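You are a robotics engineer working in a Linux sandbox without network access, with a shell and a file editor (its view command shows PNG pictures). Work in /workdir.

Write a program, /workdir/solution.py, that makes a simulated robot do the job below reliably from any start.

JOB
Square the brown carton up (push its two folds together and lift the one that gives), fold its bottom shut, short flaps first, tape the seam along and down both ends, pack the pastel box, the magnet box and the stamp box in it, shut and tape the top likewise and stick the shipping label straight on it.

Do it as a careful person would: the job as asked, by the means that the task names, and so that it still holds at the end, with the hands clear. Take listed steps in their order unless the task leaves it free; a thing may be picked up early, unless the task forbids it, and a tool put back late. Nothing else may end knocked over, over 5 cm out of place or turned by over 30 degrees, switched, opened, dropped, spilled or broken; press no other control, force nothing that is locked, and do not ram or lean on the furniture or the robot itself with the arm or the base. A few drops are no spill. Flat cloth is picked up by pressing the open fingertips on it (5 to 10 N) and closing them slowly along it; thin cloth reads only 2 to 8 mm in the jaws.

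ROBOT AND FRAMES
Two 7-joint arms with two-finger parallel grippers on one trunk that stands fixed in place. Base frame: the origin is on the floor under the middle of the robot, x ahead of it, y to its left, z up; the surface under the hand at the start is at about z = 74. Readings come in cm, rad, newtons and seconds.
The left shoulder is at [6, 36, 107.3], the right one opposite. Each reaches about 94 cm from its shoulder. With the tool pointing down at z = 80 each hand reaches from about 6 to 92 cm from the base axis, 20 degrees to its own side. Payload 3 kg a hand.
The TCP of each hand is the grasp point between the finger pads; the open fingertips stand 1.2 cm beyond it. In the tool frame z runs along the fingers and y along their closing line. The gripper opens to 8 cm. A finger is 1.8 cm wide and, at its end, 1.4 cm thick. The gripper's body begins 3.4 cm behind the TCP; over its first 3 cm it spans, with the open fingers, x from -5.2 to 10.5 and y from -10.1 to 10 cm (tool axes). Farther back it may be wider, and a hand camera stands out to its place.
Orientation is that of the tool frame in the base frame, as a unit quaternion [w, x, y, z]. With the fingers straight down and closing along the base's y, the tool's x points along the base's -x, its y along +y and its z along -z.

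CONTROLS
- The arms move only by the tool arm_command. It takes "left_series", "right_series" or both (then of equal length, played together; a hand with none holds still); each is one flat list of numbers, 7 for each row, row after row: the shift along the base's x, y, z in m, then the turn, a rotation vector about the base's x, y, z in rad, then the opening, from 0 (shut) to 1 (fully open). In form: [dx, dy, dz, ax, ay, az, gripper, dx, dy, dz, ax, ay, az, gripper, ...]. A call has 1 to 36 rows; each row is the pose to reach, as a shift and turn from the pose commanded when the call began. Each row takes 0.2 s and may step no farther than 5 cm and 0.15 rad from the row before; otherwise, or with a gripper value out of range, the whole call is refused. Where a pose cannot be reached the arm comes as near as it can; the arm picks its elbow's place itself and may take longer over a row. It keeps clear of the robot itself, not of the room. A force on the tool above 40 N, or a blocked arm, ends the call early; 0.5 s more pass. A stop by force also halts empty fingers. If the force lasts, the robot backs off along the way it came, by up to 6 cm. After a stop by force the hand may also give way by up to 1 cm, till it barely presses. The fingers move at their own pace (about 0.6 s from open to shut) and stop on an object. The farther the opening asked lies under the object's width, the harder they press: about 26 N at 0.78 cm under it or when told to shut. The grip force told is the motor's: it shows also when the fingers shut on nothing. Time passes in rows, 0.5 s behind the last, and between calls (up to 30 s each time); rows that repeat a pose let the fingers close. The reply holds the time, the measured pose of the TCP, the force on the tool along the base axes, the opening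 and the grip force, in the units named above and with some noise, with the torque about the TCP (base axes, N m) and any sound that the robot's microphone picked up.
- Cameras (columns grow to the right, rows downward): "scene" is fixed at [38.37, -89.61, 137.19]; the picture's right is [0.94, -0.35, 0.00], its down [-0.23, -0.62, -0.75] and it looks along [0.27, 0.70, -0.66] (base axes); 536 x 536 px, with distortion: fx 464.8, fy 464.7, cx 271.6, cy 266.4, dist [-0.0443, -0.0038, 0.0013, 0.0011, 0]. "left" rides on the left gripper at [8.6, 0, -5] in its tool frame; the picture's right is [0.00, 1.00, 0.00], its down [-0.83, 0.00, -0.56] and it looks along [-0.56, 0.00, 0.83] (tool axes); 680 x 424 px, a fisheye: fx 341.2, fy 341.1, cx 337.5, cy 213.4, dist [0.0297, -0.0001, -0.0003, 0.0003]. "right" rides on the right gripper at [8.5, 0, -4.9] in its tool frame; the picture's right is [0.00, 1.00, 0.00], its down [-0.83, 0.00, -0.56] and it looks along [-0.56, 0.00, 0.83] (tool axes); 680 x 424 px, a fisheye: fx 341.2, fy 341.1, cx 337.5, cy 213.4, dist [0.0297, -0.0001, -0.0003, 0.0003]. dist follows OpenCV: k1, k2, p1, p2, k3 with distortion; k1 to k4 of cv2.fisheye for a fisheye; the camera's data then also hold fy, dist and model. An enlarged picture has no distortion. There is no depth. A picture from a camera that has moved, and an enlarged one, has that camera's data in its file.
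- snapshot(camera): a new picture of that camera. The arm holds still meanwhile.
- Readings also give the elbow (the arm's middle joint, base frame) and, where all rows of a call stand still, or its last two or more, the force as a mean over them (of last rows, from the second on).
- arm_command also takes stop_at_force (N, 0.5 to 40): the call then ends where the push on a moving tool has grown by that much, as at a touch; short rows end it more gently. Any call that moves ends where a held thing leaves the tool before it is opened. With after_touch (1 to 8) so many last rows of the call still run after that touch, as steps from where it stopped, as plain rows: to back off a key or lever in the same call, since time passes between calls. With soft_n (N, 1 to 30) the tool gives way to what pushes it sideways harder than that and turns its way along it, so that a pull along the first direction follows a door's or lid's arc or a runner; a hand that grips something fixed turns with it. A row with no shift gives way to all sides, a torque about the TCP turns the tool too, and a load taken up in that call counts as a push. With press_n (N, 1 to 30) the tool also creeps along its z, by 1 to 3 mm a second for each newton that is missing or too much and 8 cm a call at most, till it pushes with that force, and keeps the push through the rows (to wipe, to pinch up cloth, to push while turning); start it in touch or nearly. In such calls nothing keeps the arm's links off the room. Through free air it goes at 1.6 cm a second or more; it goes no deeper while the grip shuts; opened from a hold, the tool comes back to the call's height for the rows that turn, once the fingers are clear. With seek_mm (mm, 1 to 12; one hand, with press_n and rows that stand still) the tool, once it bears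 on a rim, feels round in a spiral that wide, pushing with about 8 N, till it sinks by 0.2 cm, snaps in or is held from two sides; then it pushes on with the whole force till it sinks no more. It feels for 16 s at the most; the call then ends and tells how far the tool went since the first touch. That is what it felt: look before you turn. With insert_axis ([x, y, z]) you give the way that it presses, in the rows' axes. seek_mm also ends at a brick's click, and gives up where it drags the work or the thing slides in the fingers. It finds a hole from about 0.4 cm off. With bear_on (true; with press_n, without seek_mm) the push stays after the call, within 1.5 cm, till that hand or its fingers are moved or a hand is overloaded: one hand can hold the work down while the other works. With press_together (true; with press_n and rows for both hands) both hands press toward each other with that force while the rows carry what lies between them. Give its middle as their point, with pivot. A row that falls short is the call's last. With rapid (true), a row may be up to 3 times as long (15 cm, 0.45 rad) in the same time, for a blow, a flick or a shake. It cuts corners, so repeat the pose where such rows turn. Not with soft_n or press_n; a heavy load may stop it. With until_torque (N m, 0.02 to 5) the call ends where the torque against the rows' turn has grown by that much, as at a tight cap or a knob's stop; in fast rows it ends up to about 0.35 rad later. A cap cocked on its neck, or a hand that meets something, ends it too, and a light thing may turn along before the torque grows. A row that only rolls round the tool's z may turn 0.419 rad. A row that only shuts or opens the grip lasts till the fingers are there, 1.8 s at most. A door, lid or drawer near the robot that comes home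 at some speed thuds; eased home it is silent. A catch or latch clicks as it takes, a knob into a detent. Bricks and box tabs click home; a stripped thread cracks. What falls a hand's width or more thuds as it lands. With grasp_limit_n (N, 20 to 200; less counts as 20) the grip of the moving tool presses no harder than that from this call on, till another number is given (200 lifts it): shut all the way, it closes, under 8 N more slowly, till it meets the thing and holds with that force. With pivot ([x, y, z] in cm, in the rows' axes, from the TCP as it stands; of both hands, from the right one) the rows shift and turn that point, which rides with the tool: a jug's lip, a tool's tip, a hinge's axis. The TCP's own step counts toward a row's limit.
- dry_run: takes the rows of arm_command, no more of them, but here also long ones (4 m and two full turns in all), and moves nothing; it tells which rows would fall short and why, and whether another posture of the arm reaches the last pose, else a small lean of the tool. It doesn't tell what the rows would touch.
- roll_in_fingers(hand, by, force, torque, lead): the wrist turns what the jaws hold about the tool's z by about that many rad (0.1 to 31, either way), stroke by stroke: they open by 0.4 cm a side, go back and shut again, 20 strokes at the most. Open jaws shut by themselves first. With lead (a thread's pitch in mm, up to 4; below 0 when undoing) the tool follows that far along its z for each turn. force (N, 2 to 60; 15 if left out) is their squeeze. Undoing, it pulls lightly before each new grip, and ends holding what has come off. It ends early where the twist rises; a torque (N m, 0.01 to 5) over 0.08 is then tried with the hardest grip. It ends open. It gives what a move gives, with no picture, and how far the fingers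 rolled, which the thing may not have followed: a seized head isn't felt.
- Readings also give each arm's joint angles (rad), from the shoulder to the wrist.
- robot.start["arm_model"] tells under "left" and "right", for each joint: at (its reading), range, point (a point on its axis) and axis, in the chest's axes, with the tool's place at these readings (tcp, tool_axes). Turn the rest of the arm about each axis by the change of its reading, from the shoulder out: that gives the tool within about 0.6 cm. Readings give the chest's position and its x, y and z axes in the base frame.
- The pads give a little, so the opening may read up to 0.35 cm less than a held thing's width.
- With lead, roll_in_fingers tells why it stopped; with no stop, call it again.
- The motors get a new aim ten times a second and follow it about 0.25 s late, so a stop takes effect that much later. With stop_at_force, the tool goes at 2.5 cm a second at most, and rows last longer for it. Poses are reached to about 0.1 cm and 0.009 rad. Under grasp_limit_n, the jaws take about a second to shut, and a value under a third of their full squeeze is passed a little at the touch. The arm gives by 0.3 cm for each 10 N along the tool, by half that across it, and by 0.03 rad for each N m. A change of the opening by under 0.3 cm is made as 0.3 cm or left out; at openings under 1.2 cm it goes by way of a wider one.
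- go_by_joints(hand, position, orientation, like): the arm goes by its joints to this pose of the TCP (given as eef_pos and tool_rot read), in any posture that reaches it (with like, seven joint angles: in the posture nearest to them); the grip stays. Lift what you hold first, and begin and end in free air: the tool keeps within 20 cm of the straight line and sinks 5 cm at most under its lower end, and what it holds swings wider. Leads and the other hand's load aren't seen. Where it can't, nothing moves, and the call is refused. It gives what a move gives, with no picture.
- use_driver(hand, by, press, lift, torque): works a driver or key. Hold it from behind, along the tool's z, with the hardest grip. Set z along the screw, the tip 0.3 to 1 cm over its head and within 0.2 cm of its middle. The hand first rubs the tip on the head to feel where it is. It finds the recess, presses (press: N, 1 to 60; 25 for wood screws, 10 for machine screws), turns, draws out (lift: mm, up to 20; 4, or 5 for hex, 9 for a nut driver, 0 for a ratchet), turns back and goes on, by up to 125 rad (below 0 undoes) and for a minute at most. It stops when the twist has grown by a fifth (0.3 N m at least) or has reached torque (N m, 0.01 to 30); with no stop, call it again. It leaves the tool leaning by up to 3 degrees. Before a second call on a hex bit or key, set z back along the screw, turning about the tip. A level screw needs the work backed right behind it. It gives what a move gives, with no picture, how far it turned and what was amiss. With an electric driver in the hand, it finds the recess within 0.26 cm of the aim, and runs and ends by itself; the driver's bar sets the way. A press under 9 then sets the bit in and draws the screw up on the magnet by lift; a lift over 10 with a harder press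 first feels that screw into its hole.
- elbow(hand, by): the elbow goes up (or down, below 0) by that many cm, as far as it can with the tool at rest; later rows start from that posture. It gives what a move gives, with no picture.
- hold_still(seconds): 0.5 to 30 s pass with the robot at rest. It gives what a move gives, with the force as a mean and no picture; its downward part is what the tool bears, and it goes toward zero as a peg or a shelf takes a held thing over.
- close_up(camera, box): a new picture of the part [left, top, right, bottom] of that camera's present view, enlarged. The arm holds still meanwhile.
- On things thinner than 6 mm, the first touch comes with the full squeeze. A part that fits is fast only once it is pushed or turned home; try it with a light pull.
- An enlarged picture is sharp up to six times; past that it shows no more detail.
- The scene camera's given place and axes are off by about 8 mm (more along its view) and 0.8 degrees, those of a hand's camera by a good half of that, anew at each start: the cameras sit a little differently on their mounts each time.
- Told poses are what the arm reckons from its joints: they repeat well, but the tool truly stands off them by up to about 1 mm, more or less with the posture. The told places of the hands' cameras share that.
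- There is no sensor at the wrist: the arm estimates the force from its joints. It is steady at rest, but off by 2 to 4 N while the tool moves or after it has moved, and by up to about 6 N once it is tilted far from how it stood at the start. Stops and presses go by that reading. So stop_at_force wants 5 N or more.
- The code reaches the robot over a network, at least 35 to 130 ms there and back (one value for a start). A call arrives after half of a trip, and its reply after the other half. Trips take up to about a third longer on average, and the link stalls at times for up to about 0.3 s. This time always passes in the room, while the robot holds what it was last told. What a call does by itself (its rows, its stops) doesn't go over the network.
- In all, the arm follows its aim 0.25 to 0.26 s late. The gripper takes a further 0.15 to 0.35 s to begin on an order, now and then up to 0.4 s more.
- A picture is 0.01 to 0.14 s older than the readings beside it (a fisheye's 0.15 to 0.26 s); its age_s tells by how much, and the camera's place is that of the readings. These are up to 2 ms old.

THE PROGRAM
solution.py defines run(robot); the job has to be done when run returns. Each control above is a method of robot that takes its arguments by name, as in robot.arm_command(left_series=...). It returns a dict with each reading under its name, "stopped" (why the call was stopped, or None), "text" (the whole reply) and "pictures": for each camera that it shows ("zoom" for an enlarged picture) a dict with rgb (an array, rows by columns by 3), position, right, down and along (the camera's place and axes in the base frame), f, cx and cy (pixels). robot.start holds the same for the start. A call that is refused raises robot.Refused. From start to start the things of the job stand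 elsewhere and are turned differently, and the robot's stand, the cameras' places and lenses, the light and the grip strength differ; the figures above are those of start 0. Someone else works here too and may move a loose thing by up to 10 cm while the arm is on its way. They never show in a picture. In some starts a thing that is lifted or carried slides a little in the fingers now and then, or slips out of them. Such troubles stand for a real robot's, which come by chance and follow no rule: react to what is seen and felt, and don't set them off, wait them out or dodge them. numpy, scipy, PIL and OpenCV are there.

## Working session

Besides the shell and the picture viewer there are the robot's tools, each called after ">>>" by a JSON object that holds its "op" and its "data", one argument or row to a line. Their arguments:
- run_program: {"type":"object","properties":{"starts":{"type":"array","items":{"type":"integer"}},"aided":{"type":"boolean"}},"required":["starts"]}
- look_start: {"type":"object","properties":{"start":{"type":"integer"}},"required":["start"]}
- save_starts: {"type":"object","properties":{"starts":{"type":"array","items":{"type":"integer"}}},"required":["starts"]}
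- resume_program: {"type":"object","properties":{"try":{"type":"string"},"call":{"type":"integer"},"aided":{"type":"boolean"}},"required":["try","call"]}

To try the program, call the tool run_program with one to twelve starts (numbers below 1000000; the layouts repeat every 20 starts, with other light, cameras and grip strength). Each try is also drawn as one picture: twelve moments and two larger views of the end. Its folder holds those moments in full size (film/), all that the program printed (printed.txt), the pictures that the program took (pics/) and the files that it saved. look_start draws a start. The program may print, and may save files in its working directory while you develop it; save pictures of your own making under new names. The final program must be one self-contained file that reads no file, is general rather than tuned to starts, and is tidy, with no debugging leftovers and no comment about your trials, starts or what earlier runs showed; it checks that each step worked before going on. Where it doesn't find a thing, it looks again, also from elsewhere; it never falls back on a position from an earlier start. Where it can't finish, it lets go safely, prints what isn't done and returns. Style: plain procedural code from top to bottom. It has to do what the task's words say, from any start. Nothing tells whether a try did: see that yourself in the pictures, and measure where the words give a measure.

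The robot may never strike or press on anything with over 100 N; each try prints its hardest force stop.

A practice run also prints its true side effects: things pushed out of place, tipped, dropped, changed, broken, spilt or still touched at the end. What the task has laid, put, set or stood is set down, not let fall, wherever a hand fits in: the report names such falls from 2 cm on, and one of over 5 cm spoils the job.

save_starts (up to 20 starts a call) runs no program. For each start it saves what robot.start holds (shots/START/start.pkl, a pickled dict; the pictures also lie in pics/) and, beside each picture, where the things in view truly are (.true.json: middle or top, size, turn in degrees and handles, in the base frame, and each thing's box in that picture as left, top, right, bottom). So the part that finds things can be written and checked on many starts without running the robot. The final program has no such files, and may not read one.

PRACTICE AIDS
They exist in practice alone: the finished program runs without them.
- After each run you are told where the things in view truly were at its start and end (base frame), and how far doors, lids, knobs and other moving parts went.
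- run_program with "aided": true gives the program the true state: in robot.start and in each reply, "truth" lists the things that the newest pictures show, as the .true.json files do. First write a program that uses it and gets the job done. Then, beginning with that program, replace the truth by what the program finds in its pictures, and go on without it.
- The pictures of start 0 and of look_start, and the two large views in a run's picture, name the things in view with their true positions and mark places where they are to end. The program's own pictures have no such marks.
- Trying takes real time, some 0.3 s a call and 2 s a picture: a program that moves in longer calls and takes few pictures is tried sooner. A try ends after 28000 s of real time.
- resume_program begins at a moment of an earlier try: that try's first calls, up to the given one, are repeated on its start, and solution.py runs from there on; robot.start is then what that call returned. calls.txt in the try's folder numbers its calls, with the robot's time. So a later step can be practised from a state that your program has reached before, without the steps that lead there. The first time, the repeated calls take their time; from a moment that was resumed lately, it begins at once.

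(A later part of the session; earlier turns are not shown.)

```bash
cd /workdir; cat src/e_ways.py src/z_run.py
```

```text
# ---------------------------------------------------------------- the hands' ways about the carton
# A standing carton's frame has x along its long walls. The left hand works on its +y side (s = 1)
# or at its +x end, the right hand (s = -1) opposite. top is the height of the carton once the flaps
# that are uppermost are shut; a flap's angle is 0 upright and 90 shut.

BOTTOM_WALLS, OPEN_WALLS, TOP_WALLS = (15, 30), (14, 45), (8.5, 28)     # height and lean of sliding hands
LABEL_ASIDE = 3.3           # from the seam to the label's middle
FINGER = 0.92               # half a finger's width


def pair(ways_of):
    return {hand: ways_of(s) for hand, s in SIDES}


def sideways(s, lean):
    """Fingers down, their narrow side toward the carton's middle and leaning so much toward it."""
    return rot(X, -s * lean) @ down(-s * 90)


def fold_ways(F, angle=2):
    """Squeezes the flat carton's folds, lifts one, opens the carton past square and lays it back."""
    def way(s, lift_a, lift_c, lean_a, lean_c, squeeze, up):
        lift_c = max(lift_c, angle - 4)
        a = V(0, 22 * cos(lift_a) - 3.5, 22 * sin(lift_a) + 0.35 + up)
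        c = V(0, -15 * cos(lift_c) - 3.5, 15 * sin(lift_c) + 0.35 + up)
        skew = (lift_a - lift_c) / 2
        out = V(0, cos(skew), sin(skew)) * 0.35 * sin((lift_a + lift_c) / 2) - unit(a - c) * squeeze
        R = sideways(s, lean_a if s > 0 else lean_c)
        p = a + out - R @ V(-FINGER, 0, 0.9) if s > 0 else c - out - R @ V(-FINGER, 0, 0.55)
        return to_base(F, np.maximum(p, (-99, -99, TIP + 0.17))), F[1] @ R, 5

    stages = ((0, 0, 0, 0, -1.1, 0), (0, 0, 0, 0, 0.4, 0), (3, 0, 0, 0, 0.6, 0.1), (6, 0, 0, 0, 0.6, 0.15),
              (13, 0, 0, 0, 0.6, 0.15), (18, 6, 0, 0, 0.3, 0.1), (24, 16, 0, 0, 0.2, 0.2), (32, 28, 0, 5, 0.2, 0.2),
              (45, 45, 5, 12, 0.15, 0.2), (54, 54, 9, 16, 0.15, 0.2), (62.5, 62.5, 14, 20, 0.15, 0.2),
              (50, 58, 11, 16, 0.15, 0), (36, 54, 11, 12, 0.15, 0), (22, 54, 13, 10, 0.15, 0),
              (10, 56, 15, 8, 0.15, 0), (2, 58, 15, 8, 0.15, 0.1), (2, 54, 15, 8, -1.5, 0.3))
    return pair(lambda s: [way(s, *stage) for stage in stages])


def pinch_way(B, s, wall, angle, back=0.0, lift=0.0, opening=0):
    """Pinches a long flap of the standing carton, the left hand the one at y = wall; the walls meet at this angle."""
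    R = rot(Z, -90) @ sideways(s, 28)
    p = V(s * (7.5 + wall * 7.5 * cos(angle)), s * wall * (7.5 * sin(angle) + 0.18), 24.1 + lift)
    return to_base(B, p - R[:, 2] * back), B[1] @ R, opening


def stand_up_ways(F, angle, B):
    """Takes the lying carton by its upper bottom flap and stands it on its top flaps."""
    height = 15 * sin(angle) + 0.62
    start = to_base(F, V(-11.45, 15.5 - 15 * cos(angle), height))
    end = to_base(B, V(8 - 7.5 * cos(angle + 4), -7.5 * sin(angle + 4) - 0.18, 24.15))
    R = F[1] @ frame(V(cos(21), -sin(21), 0), Y)
    swing = wrap(plan_of(B)[2] - 90 - plan_of(F)[2])
    ways = [(start - R[:, 2] * 7, R, 5), (start, R, 5), (start, R, 0)]
    for t in np.linspace(1 / 6, 1, 6):
        p = start + (end - start) * t
        p[2] = TABLE + 24.1 * sin(90 * t) + height * cos(90 * t) + 2
        ways.append((p, rot(Z, swing * t) @ rot(F[1][:, 1], 90 * t) @ R, 0))
    return {'left': ways + [(end, ways[-1][1], 0)]}


def short_flap_ways(B, top, splay):
    """One finger of each hand folds a short flap in and on past level, so that it stays down."""
    def ways(s):
        R = rot(Y, s * 10) @ down(-90)
        outside = -2.2 - FLAP * sin(splay)
        path = ((outside, 5.5, 5.4), (-0.2, 5.5, 5.4), (1.7, 5.2, 5.4), (3.4, 4.2, 5.4), (4.3, 2.4, 5.4), (3.0, 0.2, 4),
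                (2.7, -1.6, 4), (2.0, -2.8, 4), (1.0, -3.3, 4), (2.6, -2.2, 4), (3.0, 3, 4), (1, 10, 4))
        aside = 2.0 if top == BOTTOM_UP else 0.0
        return [tips_at(B, V(s * (11.15 - inward), aside, top - 0.6 + up) + s * R[:, 1] * reach, R, 8)
                for inward, up, reach in path]
    return pair(ways)


def flap_way(B, s, hinge, angle, out, lean=30, side=1, gap=0.0):
    """Fingertips against a flap, so far out from its hinge (y, z), from outside (side 1) or inside (-1)."""
    R = sideways(s, lean)
    normal = side * V(0, s * cos(angle), sin(angle))
    point = V(0, s * hinge[0], hinge[1]) + out * V(0, -s * sin(angle), cos(angle))
    return tips_at(B, point + normal * (0.18 + gap + FINGER * abs(R[:, 0] @ normal)), R, 8)


def splay_ways(B, hinge, deepest, lean):
    """Bends two opposite flaps outward."""
    def ways(s):
        def tip(angle, out, tilt, gap):
            return flap_way(B, s, hinge, -angle, out, tilt, -1, gap)
        bend = [tip(a, 5.7, lean * max(0, 1 - a / 90), max(0, lean - a) * 0.03) for a in np.linspace(0, deepest, 9)]
        return [tip(0, 5.9, lean, 2)] + bend + [tip(deepest * 0.75, 5.8, 2, 1.5), tip(deepest / 2, 6, 5, 3), tip(0, 13, lean, 0)]
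    return pair(ways)


def splay_long_ways(B):
    return splay_ways(B, (7.67, TOP_UP - 0.1), 128, 25)


def splay_short_ways(B):
    return splay_ways((B[0], rot(Z, -90) @ B[1]), (11.17, TOP_UP - 0.6), 38, 8)


def raise_long_ways(B, flaps):
    """Takes the splayed long flaps by their edges and folds them in."""
    def ways(s):
        def edge(angle, gap):
            R = sideways(s, np.interp(angle, (-70, -10), (0, 30)))
            point = V(0, s * (7.67 - FLAP * sin(angle)), TOP_UP - 0.2 + FLAP * cos(angle))
            return to_base(B, point + R[:, 0] * (1.1 + gap) + R[:, 2] * 0.6), B[1] @ R, 8
        start, hinge = flaps[0 if s > 0 else 1], (7.67, TOP_UP - 0.2)
        return ([edge(start, 1.8)] + [edge(a, 0) for a in np.linspace(start, -15, 5)]
                + [flap_way(B, s, hinge, a, 5.7 - a / 100) for a in range(0, 91, 15)]
                + [flap_way(B, s, hinge, a, out, gap=gap) for a, out, gap in ((70, 5, 1.5), (45, 5, 3), (0, 13, 4))])
    return pair(ways)


def shut_long_ways(B, top, angle):
    """Presses both long flaps shut, beyond the carton's middle."""
    ahead, hinge = (to_base(B, X * 4.5), B[1]), (7.67, top - 0.2)
    return pair(lambda s: [flap_way(ahead, s, hinge, angle - 10, 11, gap=3), flap_way(ahead, s, hinge, angle - 10, 5.5, gap=1)]
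                + [flap_way(ahead, s, hinge, a, 5.7 - a / 100) for a in np.linspace(angle, 90, 7)])


def press_way(B, top, x, y, up, yaw, lean=30, opening=8):
    """The left hand's fingertips on or over the shut flaps."""
    return tips_at(B, V(x, y, top + up + FINGER * sin(lean)), rot(Z, yaw) @ sideways(1, lean), opening)


def hold_way(B, top, aside, up):
    """One fingertip on each long flap, toward the end that is taped last."""
    return press_way(B, top, -5, aside, up, 45)


def steady_way(B, top, up):
    """Both fingertips beside the tape's way."""
    return press_way(B, top, 2, 6, up, 0, 45)


def wall_way(B, s, height, lean, gap):
    """The fingers' narrow sides against a long wall."""
    R = sideways(s, lean)
    return tips_at(B, V(0, s * (HALF[1] + gap + FINGER * cos(lean)), height), R, 8)


def tumble_way(B, s, spot, turned, gap, lift=0.0, slant=13):
    """The fingers' ends against a long wall, at a spot (x, z) of the carton that is being turned over."""
    T, slant = rot(Y, turned), slant * cos(turned)
    middle = HALF[0] * abs(sin(turned)) + 8.94 * abs(cos(turned)) + lift
    point = T @ V(spot[0], s * (HALF[1] + gap + 0.75 * abs(sin(slant))), spot[1] - 8.94) + Z * middle
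    return tips_at(B, point, T @ sideways(s, 90 - slant), 8)


def tumble_ways(B, turned):
    """A quarter turn end over end."""
    spot = (-4, 15.9 if turned == 0 else 8.9)
    stages = ([(turned, 2.0), (turned, -0.6)] + [(turned + a, -0.6, 1.5) for a in range(0, 91, 10)]
              + [(turned + 90, -0.6, 0.1), (turned + 90, 2.0)])
    return pair(lambda s: [tumble_way(B, s, spot, *stage) for stage in stages])


def box_grip(along, lean=15):
    """Fingers down across a box, leaning along it so that the camera is raised."""
    return frame(along * sin(lean) - Z * cos(lean), along)


def packing_way(B, x):
    """The lowest that the hand can go in the carton; off its middle the gripper's body stays over the rim."""
    return to_base(B, V(x, -0.3, 7.9 if x else 3.6)), box_grip(-B[1][:, 1]), 6


ROLLER, HUB = V(14.1, -5.0, 2.9), V(3.65, 0.85, 5.45)       # in the tape gun's frame
# The roller's way: along the carton, over its top, and the gun's swing.
TAPE_NEAR = ((5, 8, 5), (16, 8, 5), (14.5, -5.3, 5))
TAPE_OVER = ((11.7, -0.4, 5), (11.6, 0.6, 5), (11.3, 1.3, 5), (11.1, 2.7, 5))
TAPE_ROUND = ((-13.8, 1, 5), (-13.8, 0.6, 58), (-13.8, -1.6, 58), (-13.5, -1.6, 58))
TAPE_CUT = ((-13, -5.2, 58), (-13.5, -5.2, 22), (-18, -4.6, 22), (-18, 12, 22))


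def gun_frame(B, top, x, up, swing, push=0.0):
    """The gun with its roller over the seam, pointing down but for a swing toward +x, and pushed on by so much."""
    R = rot(Y, -swing) @ np.column_stack([-Z, X, -Y])
    return to_base(B, V(x, 0, top + up) - R @ (ROLLER - X * push)), B[1] @ R


def gun_way(G, opening=0):
    return way_in(G, V(-4.6, -1.75, 2.9), rot(Y, -16) @ down(0), opening)


def end_ways(B, top):
    """Both hands where their cameras see the end walls."""
    return {'left': [way_in(B, V(21, 16, top + 17), rot(X, -10) @ down(-128), 8)],
            'right': [way_in(B, V(-19, -12, top + 17), down(32), 8)]}


def turning_way(x, y, yaw, face, opening=0):
    """A grip on the lying gun that suits both its faces and leaves the handle's end to the other hand."""
    G = lying_gun(x, y, yaw, face)
    return to_base(G, V(-5.8, -1.75, 3.2)), G[1] * V(1, face, 1) @ down(180), opening


def label_grip(dip):
    """The fingers close upright on a level sheet that lies toward +x."""
    return frame(V(cos(dip), 0, -sin(dip)), Y)


def peel_ways(L):
    """The fingers close on the end of the label that stands out of the feeder, bend it up and draw it off."""
    stages = ((-10, 0.2, 4), (-4.15, 0.2, 4), (-4.15, 0.6, 2.6), (-4.2, 1.0, 1.3), (-4.2, 1.3, 0), (-7, 3, 0), (-13, 7, 0), (-13, 16, 0))
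    return {'left': [tips_at(L, V(x, 0, LABEL_HEIGHT + up), label_grip(37), opening) for x, up, opening in stages]}


def laying_ways(B):
    """Sets the label's far end on the carton, lowers the rest about it and lets go."""
    arc = [(5.7 - reach * cos(a), reach * sin(a), dip, 0)
           for a, reach, dip in ((48, 10.1, 37), (40, 10.1, 37), (30, 10, 37), (20, 9.9, 40), (14, 9.75, 45), (10, 9.55, 50))]
    stages = [(-1, 16, 37, 0), (-0.9, 9.5, 37, 0), *arc, (-3.75, 1.75, 50, 1.3), (-7, 1.9, 50, 1.3), (-12, 6, 50, 1.3)]
    return {'left': [tips_at(B, V(x, LABEL_ASIDE, TOP_UP + up), label_grip(dip), opening) for x, up, dip, opening in stages]}


def home_ways(x, y):
    """Both hands high beside a place, their cameras toward it."""
    return pair(lambda s: [(V(x - 3, y + s * 21, TABLE + 35), sideways(s, 8), 8)])


# ---------------------------------------------------------------- choosing where to work
# Each *_burden tells how awkward a step would be with the carton at a place.

def every(ways, picks):
    return {hand: [points[i] for i in picks] for hand, points in ways.items()}


def room_burden(B, half=HALF, heights=(2,), overhang=0.0):
    """For the carton itself: near other things, or over the table's edge."""
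    balls = outline_balls(B, half, heights)
    return 3 * crowding(balls, obstacles(), 2.5) + 3 * max(0.0, S['table'][0] - overhang - balls[:, 0].min()) ** 2


def walls_burden(B, height, lean):
    return burden(pair(lambda s: [wall_way(B, s, height, lean, 1.5)]), obstacles()) + room_burden(B)


def opening_burden(F):
    return (burden(every(fold_ways(F), (0, 10)), obstacles(), 1.5) + room_burden(F, FLAT, (1,), 4) / 2
            + burden(every(stand_up_ways(F, 62, site(*plan_of(F)[:2], 90)), (0, 2)), obstacles()))


def standing_burden(F, B):
    return (burden(every(stand_up_ways(F, 62, B), (5, -1)), obstacles()) + room_burden(B, V(14, 7.5))
            + burden(pair(lambda s: [pinch_way(B, s, -1, angle, back=3) for angle in (64, 138)]), obstacles()))


def folding_burden(B):
    return (burden(pair(lambda s: [pinch_way(B, s, 1, angle, back=3) for angle in (90, 138)]), obstacles()) + walls_burden(B, *BOTTOM_WALLS)
            + burden(every(short_flap_ways(B, BOTTOM_UP, 0), (0, 8)), obstacles()))


def taping_burden(B, top):
    guns = [gun_frame(B, top, *stage) for stage in (*TAPE_NEAR[1:], TAPE_ROUND[3], TAPE_CUT[0], TAPE_CUT[2])]
    roll = V(*[(*to_base(G, V(3.7, 0.85, 2.9)), 5.8) for G in guns])
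    return (burden({'right': [gun_way(G) for G in guns]}, obstacles('gun')) + crowding(roll, obstacles('gun'), 3)
            + burden({'left': [hold_way(B, top, 0, 0), steady_way(B, top, 0)]}, obstacles())
            + walls_burden(B, top - 2.5, 30))


def tumbling_burden(B):
    return (sum(burden(every(tumble_ways(B, turned), (0, 7, 13)), obstacles()) for turned in (0, 90))
            + walls_burden(B, *OPEN_WALLS) + room_burden(B, V(14.5, 7.85), (4,), 3))


def box_grasp(name, place, carton):
    """The easier of the two ways to take a box that lies at a place beside the carton: (burden, way point)."""
    size = S['boxes'][name][1]
    blocks = obstacles(name) + carton
    lifting = crowding(outline_balls(site(*place), size[:2] / 2, (2, 10, 12, 14, 17)), carton, 1.5)
    ways = [(V(*place[:2], TABLE + size[2] + 0.15), box_grip(rot(Z, place[2] + k) @ X), min(8, size[1] + 2.0)) for k in (0, 180)]
    return min(((lifting + burden({'left': [way, raised(way, 6)]}, blocks, S['caution']), way) for way in ways), key=lambda choice: choice[0])


def packing_burden(B):
    ways = (every(splay_long_ways(B), (0, 9)), every(splay_short_ways(B), (0, 9)), {'left': [packing_way(B, 0)]},
            every(short_flap_ways(B, TOP_UP, 15), (0, 8)), every(raise_long_ways(B, SPLAYED), (0, 6)))
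    return (sum(burden(w, obstacles()) for w in ways) + walls_burden(B, *OPEN_WALLS) + walls_burden(B, *TOP_WALLS)
            + room_burden(B, V(11, 14.5), (7, 12), 9)
            + sum(crowding(V((*place[:2], TABLE + 10, 3)), carton_blocks(B), 9) for place, _ in S['boxes'].values()) / 25)


def labelling_burden(B):
    return (burden(every(laying_ways(B), (1, 8)), obstacles()) + walls_burden(B, *TOP_WALLS)
            + burden(every(peel_ways(site(*S['label'])), (0, 1, 6)), carton_blocks(B)[:1], 3))


def straying(q, start, yaw):
    """A mild wish to stay near the start, near the usual yaw and where both arms reach well."""
    return (0.006 * np.hypot(*(q - start)[:2]) ** 2 + 0.004 * (q[2] - yaw) ** 2
            + 0.012 * np.hypot(q[0] - 57, q[1] + 23) ** 2)


def best_place(burden_at, start, yaw):
    """The (x, y, yaw) near a start, and near the given yaw, where a step is least awkward."""
    return climb(lambda q: -burden_at(site(*q)) - straying(q, start, yaw), V(*start[:2], yaw), V(4, 4, 8), 3)[0]


def slide_path(start, first, second, yaw):
    """Between two flat hands the carton can only be shifted across and turned: shift, turn, shift."""
    middle = to_base(site(*start), Y * first)[:2]
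    path = [V(*start), *(V(*middle, a) for a in np.linspace(start[2], yaw, 7))]
    return path + [V(*to_base(site(*path[-1]), Y * second)[:2], yaw)]


def best_slide(burden_at, start, yaw, walls):
    def ease(q):
        path = [site(*p) for p in slide_path(start, *q)]
        return -(burden_at(path[-1]) + sum(walls_burden(B, *walls) for B in path[1::3]) / 2
                 + 0.004 * (q[0] ** 2 + q[1] ** 2) + straying(plan_of(path[-1]), start, yaw))
    return slide_path(start, *climb(ease, (0, 0, yaw), V(4, 4, 8), 3)[0])


def run(robot):
    begin(robot)
    for done, step in enumerate(STEPS):
        try:
            step()
        except (Failed, robot.Refused) as trouble:
            print('Stopped: %s. Not done: %s.' % (trouble, ', '.join(s.__name__.replace('_', ' ') for s in STEPS[done:])))
            break
    else:
        print('The carton is packed, taped and labelled.')
    try:
        let_go()
    except robot.Refused as trouble:
        print('The hands could not be taken clear: %s' % trouble)
```

```bash
cd /workdir; sed -n 1,360p src/f_steps.py
```

```text
# ---------------------------------------------------------------- steps that recur

HIGH = TABLE + 35           # a height at which the hands pass over everything
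CARRYING = TABLE + 25       # and one at which a box or the tape gun does
ALL_ROUND = [down(yaw) @ rot(Y, lean) for yaw in range(0, 360, 45) for lean in (-20, 0, 20)]


def part(ways, first, last=None):
    return {hand: points[first:last] for hand, points in ways.items()}


def play(ways, doing, **options):
    need(move(ways, **options), 'a hand was stopped while ' + doing)


def overhead(hand, way, height=HIGH):
    """A way point raised to a height, and drawn toward the shoulder as far as the reach demands."""
    p, R = V(*way[0][:2], max(way[0][2], height)), way[1]
    inward = unit((SHOULDER * V(1, dict(SIDES)[hand], 1) - p) * V(1, 1, 0))
    p = min((p + inward * d for d in range(0, 13, 2)), key=lambda q: max(posture(hand, q, R)[0], 2.5))
    return (p,) + tuple(way[1:])


def rise(*hands):
    low = {h: [raised(aim(h), 4), overhead(h, aim(h))] for h in hands if aim(h)[0][2] < HIGH - 4}
    if low:
        move(low)


def hover(ways, height=HIGH):
    """Brings the hands over their first way points, high above the work and well apart."""
    rise(*ways)
    first = {hand: points[0] for hand, points in ways.items()}
    across = (first['left'][0] - first['right'][0]) * V(1, 1, 0) if len(first) == 2 else Y * 99
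    apart = unit(across) * max(0, 17 - np.linalg.norm(across) / 2)
    goal = {h: overhead(h, (first[h][0] + s * apart, *first[h][1:]), height) for h, s in SIDES if h in first}
    order = sorted(goal, key=lambda h: -np.linalg.norm(goal[h][0] - pos(HANDS[h == 'left'])))
    for last_try in (False, False, True):
        for hand, s in SIDES:
            if last_try and aim(hand)[0][2] > HIGH - 4:
                fly(hand, (V(40, s * 45, HIGH), down(0)))
        if all([fly(hand, goal[hand], first[hand], last_try) for hand in order]):
            return
    raise Failed('the hands did not get over their work')


def approach(ways):
    """Brings the hands to their first way points from above; tells whether they got there untouched."""
    hover(ways)
    move({h: [overhead(h, points[0]), raised(points[0], 4)] for h, points in ways.items()})
    return move(part(ways, 0, 1), stop_at_force=12)


def carry(hand, p, R, height=CARRYING):
    """Takes what a hand holds over the work to above a pose, turning it the way round that the wrist allows."""
    start, held = aim(hand)
    q = posture(hand, *overhead(hand, (p, R), height))[1]
    roll = 0 if q is None else dict(SIDES)[hand] * np.degrees(q[6] - S['read'][hand + '_joint angles'][6])
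    turn = roll + wrap(azimuth(R[:, 1]) - azimuth(held[:, 1]) - roll)
    steps = np.linspace(0, 1, 1 + int(max(abs(turn) / 20, np.linalg.norm((p - start)[:2]) / 6)))
    path = [(start + (p - start) * t * V(1, 1, 0), rot(Z, turn * t) @ held) for t in steps] + [(p, R)]
    if go(hand, overhead(hand, path[0], TABLE + 13), *[overhead(hand, way, height) for way in path], step=3, turn=7):
        return True
    if width(hand) < 1.5:
        return False
    rise(hand)
    return fly(hand, overhead(hand, (p, R)), (p, R)) and go(hand, overhead(hand, (p, R), height), step=3)


def look_from_home():
    hover(home_ways(*S['carton'][:2]))
    return [snap(hand) for hand in HANDS]


def look_around(yaw, tilt, x, z):
    """A picture from each hand, over its own half of the table."""
    hover(pair(lambda s: [(V(x, s * 24 - 18, z), rot(Z, s * yaw) @ rot(Y, tilt) @ down(0), 8)]), z)
    return [snap(hand) for hand in HANDS]


def search(find, what, pictures=()):
    """Looks for a thing, from one further place after another until it is found."""
    found = find(pictures) if pictures else None
    for view in ((0, 20, 50, 118), (0, 25, 60, 114), (0, 10, 42, 114), (40, 15, 52, 114)):
        if found is None:
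            pictures = list(pictures[-2:]) + look_around(*view)
            found = find(pictures)
    need(found is not None, what + ' was not found')
    return found


def look_at_carton(top, flaps, angle=None):
    """Books where the standing carton is; returns its frame, the angle of its walls and its flaps."""
    def find(pictures):
        q, fill = find_standing(pictures, S['carton'], top, flaps, angle)
        return q if fill > 0.45 else None

    S['pictures'] = look_from_home()
    q = search(find, 'the standing carton', S['pictures'])
    S['carton'] = q[:3]
    return site(*q[:3]), q[3], q[4:]


def press_to(hand, newtons):
    for _ in range(4):
        missing = newtons - force(hand)[2]
        if missing > 3:
            shift(hand, -Z * min(0.4, missing * 0.025))


def drag_path(start, goal, burden_at):
    """A curve between two places on the table that keeps a thing clear of the others."""
    def path(bow):
        return [start + (goal - start) * t + V(*bow, 0) * 4 * t * (1 - t) for t in np.linspace(0, 1, 9)]
    return path(climb(lambda bow: -sum(burden_at(site(*q)) for q in path(bow)) - 0.05 * bow @ bow, (0, 0), V(3, 3), 3)[0])


def drag(path, blocks, height, grips, opening, newtons, hands=HANDS):
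    """Presses the fingertips on a thing and takes it along a path; grips are rotations in the thing's frame."""
    def way(place, up):
        return tips_at(site(*place), Z * (height + up), R, opening)

    choices = []
    for hand in hands:
        for R in grips:
            choices.append((burden({hand: [way(place, 0) for place in path[::4]]}, blocks, 1.2), hand, R))
    _, hand, R = min(choices, key=lambda choice: choice[0])
    if approach({hand: [way(path[0], 0.8)]}):
        go(hand, way(path[0], -0.1), step=0.3)
        press_to(hand, newtons + 1)
        up = to_base(aim(hand), Z * TIP)[2] - TABLE - height
        go(hand, *[way(place, up) for place in path[1:]], step=1.2, turn=4)
    shift(hand, Z * 6)


def slide_carton(burden_at, yaw, top, flaps, walls):
    """Slides the carton between both hands to where the next step is easy, and returns its frame."""
    B = site(*S['carton'])
    for _ in range(3):
        path = [site(*place) for place in best_slide(burden_at, S['carton'], yaw, walls)]
        if approach(pair(lambda s: [wall_way(B, s, *walls, 1.8)])):
            move(pair(lambda s: [wall_way(B, s, *walls, -0.3)]), step=0.6)
            if move(pair(lambda s: [wall_way(A, s, *walls, -0.3) for A in path[1:]]), step=1.2, turn=5):
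                B = path[-1]
        S['carton'] = V(*(pos('left') + pos('right'))[:2] / 2, azimuth(pos('left') - pos('right')) - 90)
        move(pair(lambda s: [wall_way(site(*S['carton']), s, walls[0] + up, walls[1], 2.5) for up in (0, 8)]))
        B, _, flaps = look_at_carton(top, flaps)
        if burden_at(B) < burden_at(path[-1]) + 3 and abs(wrap(S['carton'][2] - plan_of(path[-1])[2])) < 8:
            return B, flaps
    raise Failed('the carton could not be slid to its place')


# ---------------------------------------------------------------- the job

def survey():
    rise(*HANDS)
    pictures = [p for view in ((0, 20, 50, 118), (50, 10, 50, 110), (-90, 10, 50, 108)) for p in look_around(*view)]
    learn_cast(pictures)
    calibrate(pictures)
    S['table'] = find_table(pictures)
    S['card'] = search(find_card, 'the instruction card', pictures)
    S['gun'] = S['gun rest'] = search(lambda seen: find_gun(seen, False), 'the tape gun', pictures)
    S['label'] = search(find_label, 'the label', pictures)
    S['boxes'] = {name: search(lambda seen: find_box(seen, name), 'the ' + name, pictures) for name in BOXES}
    S['carton'] = search(find_flat, 'the flat carton', pictures)


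def look_at_lying():
    def find(pictures):
        q, fill = find_lying(pictures, S['carton'])
        return q if fill > 0.6 else None

    q = search(find, 'the lying carton', look_from_home())
    S['carton'] = q[:3]
    return site(*q[:3]), q[3]


def open_carton():
    """Draws the flat carton clear of the other things, pushes its folds together and lifts one."""
    drags = 0
    for _ in range(8):
        F, angle = look_at_lying()
        if angle > 45:
            S['angle'] = angle
            return
        goal = best_place(opening_burden, S['carton'], 0)
        if drags < 4 and opening_burden(F) > opening_burden(site(*goal)) + 1.5:
            drags += 1
            path = drag_path(S['carton'], goal, lambda B: room_burden(B, FLAT, (1,), 10))
            drag(path, obstacles(), 1.25, (down(90), down(-90)), 8, 10)
            S['carton'] = goal
            continue
        ways = fold_ways(F, angle)
        if approach(ways):
            move(part(ways, 1), step=1.0)
        move({h: [(aim(h)[0] + F[1] @ V(0, s * 1.0, 0.5),), (aim(h)[0] + F[1] @ V(0, s * 2, 8),)] for h, s in SIDES}, step=2)
    raise Failed('the flat carton did not open')


def stand_up():
    """Stands the opened carton on its top flaps, and opens it anew if it gets away."""
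    for _ in range(3):
        F = site(*S['carton'])
        goal = best_place(lambda B: standing_burden(F, B), S['carton'], 80)
        ways = stand_up_ways(F, S['angle'], site(*goal))
        if approach(ways) and move(part(ways, 1, 3), step=2):
            grip('left', 0)
        stands = 0.15 < width('left') < 2 and move(part(ways, 3, -1), step=2.5, turn=6) and width('left') > 0.15
        if stands:
            go('left', ways['left'][-1], step=0.7)
        grip('left', 4)
        shift('left', -7 * aim('left')[1][:, 2])
        if stands:
            S['carton'] = goal
            return
        open_carton()
    raise Failed('the carton could not be stood up')


def square_up():
    """Bends the standing carton past square and back, and sets it down where its flaps are easy to fold."""
    angle = 65
    for _ in range(6):
        B, angle, _ = look_at_carton(BOTTOM_UP, UPRIGHT, angle)
        start = S['carton']
        wall, goal = (1, best_place(folding_burden, start, 60)) if angle > 76 else (-1, start)
        if abs(angle - 90) < 6 and abs(goal[2] - start[2]) < 8 and folding_burden(B) < folding_burden(site(*goal)) + 1.5:
            return
        stages = [(site(*(start + (goal - start) * t)), angle) for t in np.linspace(0, 1, 6)]
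        stages += [(site(*goal), a) for a in (*np.linspace(angle, 140, 8), *[140] * 8, *np.linspace(140, 90, 6))]
        if (approach(pair(lambda s: [pinch_way(B, s, wall, angle, back=4, opening=4)]))
                and move(pair(lambda s: [pinch_way(B, s, wall, angle, opening=4)]), stop_at_force=10)):
            move({h: [(None, None, 0)] for h in HANDS})
            if min(width(h) for h in HANDS) > 0.15:
                move(pair(lambda s: [pinch_way(A, s, wall, a, lift=0.5) for A, a in stages] + [pinch_way(site(*goal), s, wall, 90)]),
                     step=1.5, turn=5)
                S['carton'], angle = goal, 90
        move({h: [(None, None, 4)] for h in HANDS})
        move({h: [(aim(h)[0] - 5 * aim(h)[1][:, 2],)] for h in HANDS})
    raise Failed('the carton did not stay square')


def crease(ways, seconds):
    """Bends flaps, holds them so that the folds set, and leaves them by the last three way points."""
    if approach(ways) and move(part(ways, 1, -3), step=1.5):
        wait(seconds)
        move(part(ways, -3), step=1.5)


def fold_short_flaps(top, flaps):
    B = site(*S['carton'])
    for _ in range(3):
        crease(short_flap_ways(B, top, max(0, -min(flaps[2:]))), 5)
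        B, _, flaps = look_at_carton(top, (*flaps[:2], 90, 90))
        if min(flaps[2:]) > 50:
            return flaps
    raise Failed('the short flaps did not stay folded')


def fold_bottom():
    S['flaps'] = fold_short_flaps(BOTTOM_UP, UPRIGHT)


def hold_shut(B, top, flaps):
    """Shuts the long flaps with both hands and leaves the left one holding them down."""
    ways = shut_long_ways(B, top, np.clip(min(flaps[:2]), -5, 40))
    approach(ways)
    play(part(ways, 1), 'shutting the long flaps', step=1.5)
    press_to('right', 14)
    go('left', flap_way((to_base(B, X * 4.5), B[1]), 1, (7.67, top - 0.2), 45, 5, gap=3), hold_way(B, top, 3, 10))
    go('left', hold_way(B, top, 2.5, 4.5), hold_way(B, top, 0.8, 2), hold_way(B, top, 0, 0.6), step=1.2)
    go('left', hold_way(B, top, 0, -0.3), step=0.5)
    press_to('left', 22)
    go('right', raised(aim('right'), 3), (aim('right')[0] + B[1] @ V(0, -10, 14),))


def check_gun():
    if width('right') < 1.5:
        raise Slipped('the tape gun slipped out of the fingers')


def lay_gun_flat(G, height):
    """Takes a standing tape gun by its roll and leans it over in its resting place, where it sinks onto its side plate."""
    if approach({'right': [way_in(G, V(HUB[0], 0, 9), down(0), 8)]}):
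        grip('right', 0)
    if 4 < width('right') < 7:
        p, R, _ = way_in(site(*S['gun rest']), V(HUB[0], -1.5, 7.7), rot(X, -42) @ down(0))
        carry('right', p, R, height)
        go('right', (p + 2.5 * Z,), step=3)
        check_gun()
        go('right', (p,), step=0.5, stop_at_force=6)
        S['gun'] = S['gun rest']
    grip('right', 8)
    shift('right', -9 * aim('right')[1][:, 2], step=1)


def take_gun(top):
    """Takes the tape gun by its handle and lifts it over its resting place; first lays it flat and clear if need be."""
    blocks = obstacles('gun') + [(site(*S['carton']), (*-HALF, 0), (*HALF, top + 3))]
    for attempt in range(8):
        hover({'right': [way_in(site(*S['gun'][:3]), X * (-10 - 3 * (attempt % 3)), down(0), 5)]})
        place = find_gun([snap('right')])
        if place is None:
            continue
        S['gun'], G = place, lying_gun(*place)
        back = V(*(S['gun rest'] - place)[:2], 0)
        height = CARRYING if np.linalg.norm(back) < 15 else HIGH
        if place[3] == STANDING:
            lay_gun_flat(G, height)
            continue
        way = gun_way(G, 5) if place[3] > 0 else turning_way(*place, 5)
        if np.linalg.norm(back) > 4 and burden({'right': [way]}, blocks, 1.5) > 1.5:
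            back *= min(1, 12 / np.linalg.norm(back))
            hub = to_base(G, HUB)
            drag([V(*hub[:2], place[2]) + back * t for t in np.linspace(0, 1, 9)], blocks, hub[2] - TABLE, ALL_ROUND, 3.5, 9, ['right'])
            S['gun'] = place + V(*back, 0)
            continue
        go('right', raised(way, 12))
        if go('right', way, step=0.5, stop_at_force=8):
            grip('right', 0)
            if abs(width('right') - 2.15) < 0.4:
                shift('right', Z * 3, step=0.7)
                p, R, _ = gun_way(site(*S['gun rest']))
                carry('right', p, R if place[3] > 0 else down(90), height)
                return check_gun()
        grip('right', 5)
    raise Failed('the tape gun could not be taken')


def turn_gun():
    """Lets the gun hang from the left hand, which turns it about, and takes it back from its other face."""
    def right(back, opening=0):
        return way_in(air, V(0, -back, 49), sideways(-1, 90), opening)

    def left(up, yaw, opening=0):
        return way_in(air, V(0, 0.3, 56.4 + up), down(yaw), opening)

    air, level = site(45, -6, -45), (V(54, -42, HIGH + 8), down(70))
    hover({'left': [left(6, 90, 5)]})
    go('right', level, right(8), right(0), step=3, turn=6)
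    check_gun()
    go('left', left(0, 90, 5), step=2)
    grip('left', 0)
    if width('left') > 1.5:
        grip('right', 5)
        go('right', right(11, 5))
        go('left', left(0, 0), left(0, -90))
        go('right', right(0, 5), step=2)
        grip('right', 0)
    grip('left', 5)
    shift('left', Z * 6)
    go('right', right(8), level, step=3, turn=6)
    check_gun()
    carry('right', *turning_way(*S['gun rest'])[:2])


def return_gun():
    way = gun_way(site(*S['gun rest'])) if S['gun'][3] > 0 else turning_way(*S['gun rest'])
```

```bash
cd /workdir; sed -n 360,700p src/f_steps.py
```

```text
    way = gun_way(site(*S['gun rest'])) if S['gun'][3] > 0 else turning_way(*S['gun rest'])
    go('right', raised(way, 22), raised(way, 2), step=3, turn=6)
    check_gun()
    go('right', raised(way, -0.6), step=0.5, stop_at_force=6)
    grip('right', 5)
    shift('right', Z * 10)
    S['gun'] = S['gun rest']


def roll(B, top, *stages, push=0.0, lead=0.0, step=0.8, turn=3.5):
    """Leads the roller through stages of its way; returns the moment on the hand, which a push toward +x raises.

    With a lead, the hand is turned that much ahead of the gun, which gives in a weak grip and pries the jaws apart.
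    """
    ways = [gun_way(gun_frame(B, top, *stage, push)) for stage in stages]
    go('right', *[(p, rot(B[1][:, 1], lead) @ R) for p, R, _ in ways], step=step, turn=turn)
    check_gun()
    return -V(*S['read']['right_wrist_torque']) @ B[1][:, 1]


def tape_far_wall(B, top, handle, free, firmness):
    """Presses the tape's end on, rolls it up the wall and lifts the roller over the ends of the flaps."""
    lead = 0.0
    for up, more in ((-5.3, 3.5), (-5.3, 3.5), (-5.3, 1), (-4.5, 1), (-3.5, 1), (-2.3, 1), (-0.8, 0)):
        if roll(B, top, (11.7, up, 5), lead=lead) - free < 1.05 * firmness:
            lead += more * firmness if width('right') > handle + 0.03 else 0.6
    roll(B, top, *TAPE_OVER)


def tape_seam(B, top, handle, weight):
    """Rolls along the seam with an even force, the left hand making way; returns the push that this needs."""
    push, askew = -1.7, np.clip(9 * (width('right') - handle), 0, 1.2)
    for x in (10.2 - askew, 8.5, 4, -4, -10.5):
        for _ in range(10):
            roll(B, top, (x, 1, 5), push=push)
            snagged = width('right') > handle + 0.25
            missing = -20 if snagged else 12 - (force('right')[2] - weight)
            if abs(missing) < 4:
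                break
            push = np.clip(push + np.clip(missing * 0.028, -0.5, 0.35), -2.5, 1)
        if x == 4:
            go('left', hold_way(B, top, 0, 4), steady_way(B, top, 5), steady_way(B, top, 0.7), step=2)
            go('left', steady_way(B, top, -0.4), step=0.5)
            press_to('left', 25)
    return push


def tape_near_wall(B, top, free, push, firmness):
    """Swings the gun round the edge, presses the roller against the wall, rolls down it and cuts the tape off."""
    free = max(free - 0.35, roll(B, top, *TAPE_ROUND, push=push))
    handle = width('right')
    for x in np.arange(-13.25, -11.4, 0.25):
        if free - roll(B, top, (x, -1.6, 58), push=push) > 0.55 * firmness or width('right') > handle + 0.14 * firmness:
            break
    roll(B, top, (x + 0.3, -5.2, 58), *TAPE_CUT[:2], push=push)
    roll(B, top, *TAPE_CUT[2:], push=push, step=2, turn=7)


def run_tape(B, top, firmness):
    """Tapes up the far end wall, along the seam and down the near end wall."""
    first = gun_way(gun_frame(B, top, *TAPE_NEAR[0]))
    go('right', (first[0] - B[1][:, 1] * 12, first[1]), step=2.5, turn=6)
    free = roll(B, top, *TAPE_NEAR, step=2.5, turn=6)
    handle, weight = width('right'), force('right')[2]
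    tape_far_wall(B, top, handle, free, firmness)
    tape_near_wall(B, top, free, tape_seam(B, top, handle, weight), firmness)
    shift('left', B[1] @ V(0, 8, 14))


def taped(B, top):
    """Whether the tape shows all along the seam and down both ends."""
    if not tape_shows(S['pictures'], B, [(x, 0, top) for x in np.arange(-9.5, 9.6, 1.9)]):
        return False
    hover(end_ways(B, top))
    move(end_ways(B, top))
    return all([tape_shows([snap(hand)], B, [(s * HALF[0], 0, top - d) for d in (1, 2, 3, 3.8)]) for hand, s in SIDES])


def fetch_gun(top):
    """Finds the tape gun where it has fallen and lays it back in its place, the right way up."""
    for _ in range(5):
        grip('right', 5)
        S['gun'] = search(find_gun, 'the tape gun')
        if np.all(np.abs(S['gun'] - S['gun rest']) < (2, 2, 10, 1)):
            return
        hover({'left': [(V(40, 50, HIGH), down(0), 8)]})
        try:
            take_gun(top)
            if S['gun'][3] < 0:
                turn_gun()
            return_gun()
        except Slipped:
            pass
    raise Failed('the tape gun could not be laid back')


def seal(top, walls):
    """Shuts the long flaps and tapes them, anew if the tape gun slips or the tape leaves a gap."""
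    firmness, place = 1.0, None
    for _ in range(6):
        if place is None or np.any(np.abs(S['carton'] - place) > (1.5, 1.5, 5)):
            B, S['flaps'] = slide_carton(lambda B: taping_burden(B, top), 18, top, S['flaps'], walls)
            place = S['carton']
        hold_shut(B, top, S['flaps'])
        laid = False
        try:
            take_gun(top)
            run_tape(B, top, firmness)
            laid, firmness = True, min(firmness + 0.15, 1.3)
            return_gun()
        except Slipped:
            fetch_gun(top)
        B, _, S['flaps'] = look_at_carton(top, SHUT)
        if laid and np.mean(S['flaps'][:2]) > 66 and taped(B, top):
            return
    raise Failed('the seam could not be taped')


def tape_bottom():
    seal(BOTTOM_UP, BOTTOM_WALLS)


def turn_over():
    B = slide_carton(tumbling_burden, -10, BOTTOM_UP, SHUT, BOTTOM_WALLS)[0]
    approach(tumble_ways(B, 0))
    for turned in (0, 90):
        ways = tumble_ways(B, turned)
        play(part(ways, 0, 1), 'reaching for the walls')
        play(part(ways, 1, 2), 'taking hold of the carton', step=0.6)
        play(part(ways, 2, -2), 'turning the carton over', step=2.5)
        play(part(ways, -2), 'setting the carton down', step=0.6)
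    move(pair(lambda s: [tumble_way(B, s, (-4, 8.9), 180, 4, 12, 45)]))
    S['flaps'] = look_at_carton(TOP_UP, UPRIGHT)[2]


def draw_box_clear(name, flaps):
    """Draws a box over the table if it is awkward to take where it lies; tells whether it did."""
    B, (start, size) = site(*S['carton']), S['boxes'][name]
    blocks, carton = obstacles(name) + carton_blocks(B, flaps), carton_blocks(B)

    def room(A):
        balls = outline_balls(A, size[:2] / 2, (1,))
        return (3 * crowding(balls, blocks, 1.2) + 3 * max(0.0, S['table'][0] + 1.5 - balls[:, 0].min()) ** 2
                + 3 * max(0.0, balls[:, 1].max() + 1.5 - S['table'][2]) ** 2)

    def ease(q):
        return -(box_grasp(name, q, carton)[0] + sum(room(site(*(start + (q - start) * t))) for t in (0.33, 0.67, 1))
                 + 0.01 * np.hypot(*(q - start)[:2]) ** 2 + 0.001 * (q[2] - start[2]) ** 2)

    here = box_grasp(name, start, carton)[0]
    if here < 2:
        return False
    tries = [start + V(r * cos(a), r * sin(a), 0) for r in (4, 9) for a in range(0, 360, 45)]
    goal = climb(ease, max(tries, key=ease), V(2, 2, 15), 2)[0]
    if box_grasp(name, goal, carton)[0] > here - 1:
        return False
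    drag(drag_path(start, goal, room), blocks, size[2], ALL_ROUND, 1.6, 7)
    S['boxes'][name] = goal, size
    return True


def look_for_box(name, pictures=()):
    S['boxes'][name] = search(lambda seen: find_box(seen, name), 'the ' + name, pictures)


def open_top():
    """Slides the carton to where it is packed, makes room about it and bends its flaps out of the way."""
    B, flaps = slide_carton(packing_burden, 60, TOP_UP, S['flaps'], OPEN_WALLS)
    S['caution'] = 1.7
    for name in 2 * list(BOXES):
        if box_grasp(name, S['boxes'][name][0], carton_blocks(B))[0] > 2:
            look_for_box(name)
            draw_box_clear(name, flaps)
    for _ in range(3):
        B, _, flaps = look_at_carton(TOP_UP, flaps)
        if max(flaps[:2]) < -45:
            S['flaps'] = flaps
            return
        crease(splay_long_ways(B), 2)
        crease(splay_short_ways(B), 0.5)
        flaps = SPLAYED
    raise Failed('the long flaps did not stay bent out')


def take_box(name):
    """Looks at a box from close by and lifts it; tells whether it is in the fingers."""
    place, size = S['boxes'][name]
    carton = carton_blocks(site(*S['carton']), S['flaps'])
    way = box_grasp(name, place, carton)[1]
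    hover({'left': [way[:2] + (8,)], 'right': home_ways(*(S['carton'][:2] - V(0, 5)))['right']})
    go('left', raised(way, 19)[:2])
    found = find_box([snap('left')], name, place)
    if found is None or np.hypot(*(found[0] - place)[:2]) > 2:
        return False
    S['boxes'][name] = found
    way = box_grasp(name, found[0], carton)[1]
    go('left', raised(way, 4))
    if go('left', way, stop_at_force=8):
        grip('left', 0)
        if np.abs(width('left') - size[1:] + 0.1).min() < 0.5 and shift('left', Z * 3, step=1):
            return True
    grip('left', way[2])
    S['caution'] += 0.5
    return False


def lower_box(p, R):
    """Lowers the left hand's box toward a pose till it rests."""
    go('left', (V(*p[:2], TABLE + 15.5), R), step=2.5)
    for _ in range(2):
        if width('left') > 2 and go('left', (p, R), step=1, stop_at_force=8):
            return


def put_box(name):
    """Sets the held box down in the carton, in its middle if there is room, or else where it was."""
    size, source = S['boxes'][name][1], raised(aim('left'), -3.2)
    highest = TABLE + 10.1 + width('left') - size[1] + 0.3
    place = find_standing([snap('right')], S['carton'], TOP_UP, S['flaps'])[0][:3]
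    if np.hypot(*(place - S['carton'])[:2]) > 0.8 or abs(place[2] - S['carton'][2]) > 3:
        S['carton'] = place
    for p, R in [packing_way(site(*S['carton']), x)[:2] for x in (0, 6, -6)] + [source]:
        if width('left') > 2 and carry('left', p, R):
            lower_box(p, R)
            if pos('left')[2] < highest:
                break
    need(width('left') < 2 or pos('left')[2] < highest, 'the %s could not be carried' % name)
    grip('left', width('left') + 1.2)
    go('left', (V(*aim('left')[0][:2], CARRYING),), step=2.5)


def pack():
    for name in BOXES:
        for _ in range(8):
            if not draw_box_clear(name, S['flaps']) and take_box(name):
                put_box(name)
                B, _, S['flaps'] = look_at_carton(TOP_UP, S['flaps'])
                if shows_inside(S['pictures'], B, name):
                    break
            look_for_box(name)
        else:
            raise Failed('the %s could not be packed' % name)
        del S['boxes'][name]
        S['caution'] = 1.7


def fold_top():
    flaps = fold_short_flaps(TOP_UP, S['flaps'])
    for _ in range(3):
        crease(raise_long_ways(site(*S['carton']), flaps), 3)
        flaps = look_at_carton(TOP_UP, (35, 35, 90, 90))[2]
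        if min(flaps[:2]) > 5:
            S['flaps'] = flaps
            return
    raise Failed('the long flaps did not stay folded')


def tape_top():
    seal(TOP_UP, TOP_WALLS)


def take_label(B):
    """Draws the label off its feeder with the left hand and brings it over the carton."""
    for _ in range(4):
        L = site(*S['label'])
        hover({'left': [(to_base(L, X * -8), L[1] @ down(0), 8)], 'right': [(V(35, -58, HIGH), down(40), 8)]})
        S['label'] = search(find_label, 'the label', [snap('left')])
        ways = peel_ways(site(*S['label']))
        if approach(ways) and move(part(ways, 1, 2), stop_at_force=8):
            for way in ways['left'][2:5]:
                go('left', way, step=0.15)
                grip('left', way[2])
            if move(part(ways, 5), step=0.9) and move(part(laying_ways(B), 0, 1), step=2.5, turn=6):
                hover({'right': home_ways(*(B[0][:2] + V(12, -3)))['right']})
                if label_hangs(snap('right'), aim('left')):
                    return
        grip('left', 4)
        shift('left', -6 * aim('left')[1][:, 2])
    raise Failed('the label could not be taken')


def lay_label(B):
    """Lays the label on the carton and draws the fingers off its glue; anew if it comes along with them."""
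    ways = laying_ways(B)
    for _ in range(4):
        play(part(ways, 1, 2), 'lowering the label', step=2.5)
        move(part(ways, 2, -3), step=0.5)
        move(part(ways, -3, -2), step=0.3)
        move(part(ways, -2), step=0.7)
        grip('left', 0)
        move(part(ways, 0, 1), step=2.5, turn=6)
        if not label_hangs(snap('right'), aim('left')):
            return
    raise Failed('the label did not come off the finger')


def press_label(B, place):
    """Presses the label on with both fingertips, step by step along it."""
    x, y, _ = to_frame(B, V(*place[:2], 0))
    spots = [press_way(B, TOP_UP, x + along, y, 0, 90, 30, 3) for along in (4.3, 1.4, -1.4, -4.3)]
    hover({'left': spots})
    for way in spots:
        go('left', raised(way, 1.2), step=3)
        go('left', raised(way, -0.2), step=0.4)
        press_to('left', 12)
        go('left', raised(way, 1.2))


def stick_label():
    B = slide_carton(labelling_burden, 0, TOP_UP, SHUT, TOP_WALLS)[0]
    take_label(B)
    lay_label(B)
    for pressed in (False, True):
        B = look_at_carton(TOP_UP, SHUT)[0]
        place = find_sheet(S['pictures'], *to_base(B, Y * LABEL_ASIDE)[:2], TOP_UP)
        need(place is not None and np.all(np.abs(to_frame(B, V(*place[:2], TABLE))[:2]) < HALF - 2), 'the label is not on the carton')
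        if not pressed:
            press_label(B, place)
    need(abs(wrap(place[2] - S['carton'][2], 90)) < 8, 'the label is askew')


STEPS = [survey, open_carton, stand_up, square_up, fold_bottom, tape_bottom, turn_over, open_top, pack, fold_top, tape_top, stick_label]


def let_go():
    """Sets down what the hands still hold and takes them clear of the work."""
    if S['opening']['right'] == 0 and width('right') > 1.5:
        rise('right')
        return_gun()
    shut = [h for h in HANDS if S['opening'][h] == 0]
    if shut:
        move({h: [(V(*aim(h)[0][:2], TABLE + 2),)] for h in shut}, stop_at_force=8)
        move({h: [(None, None, 7)] for h in shut})
    rise(*HANDS)
```

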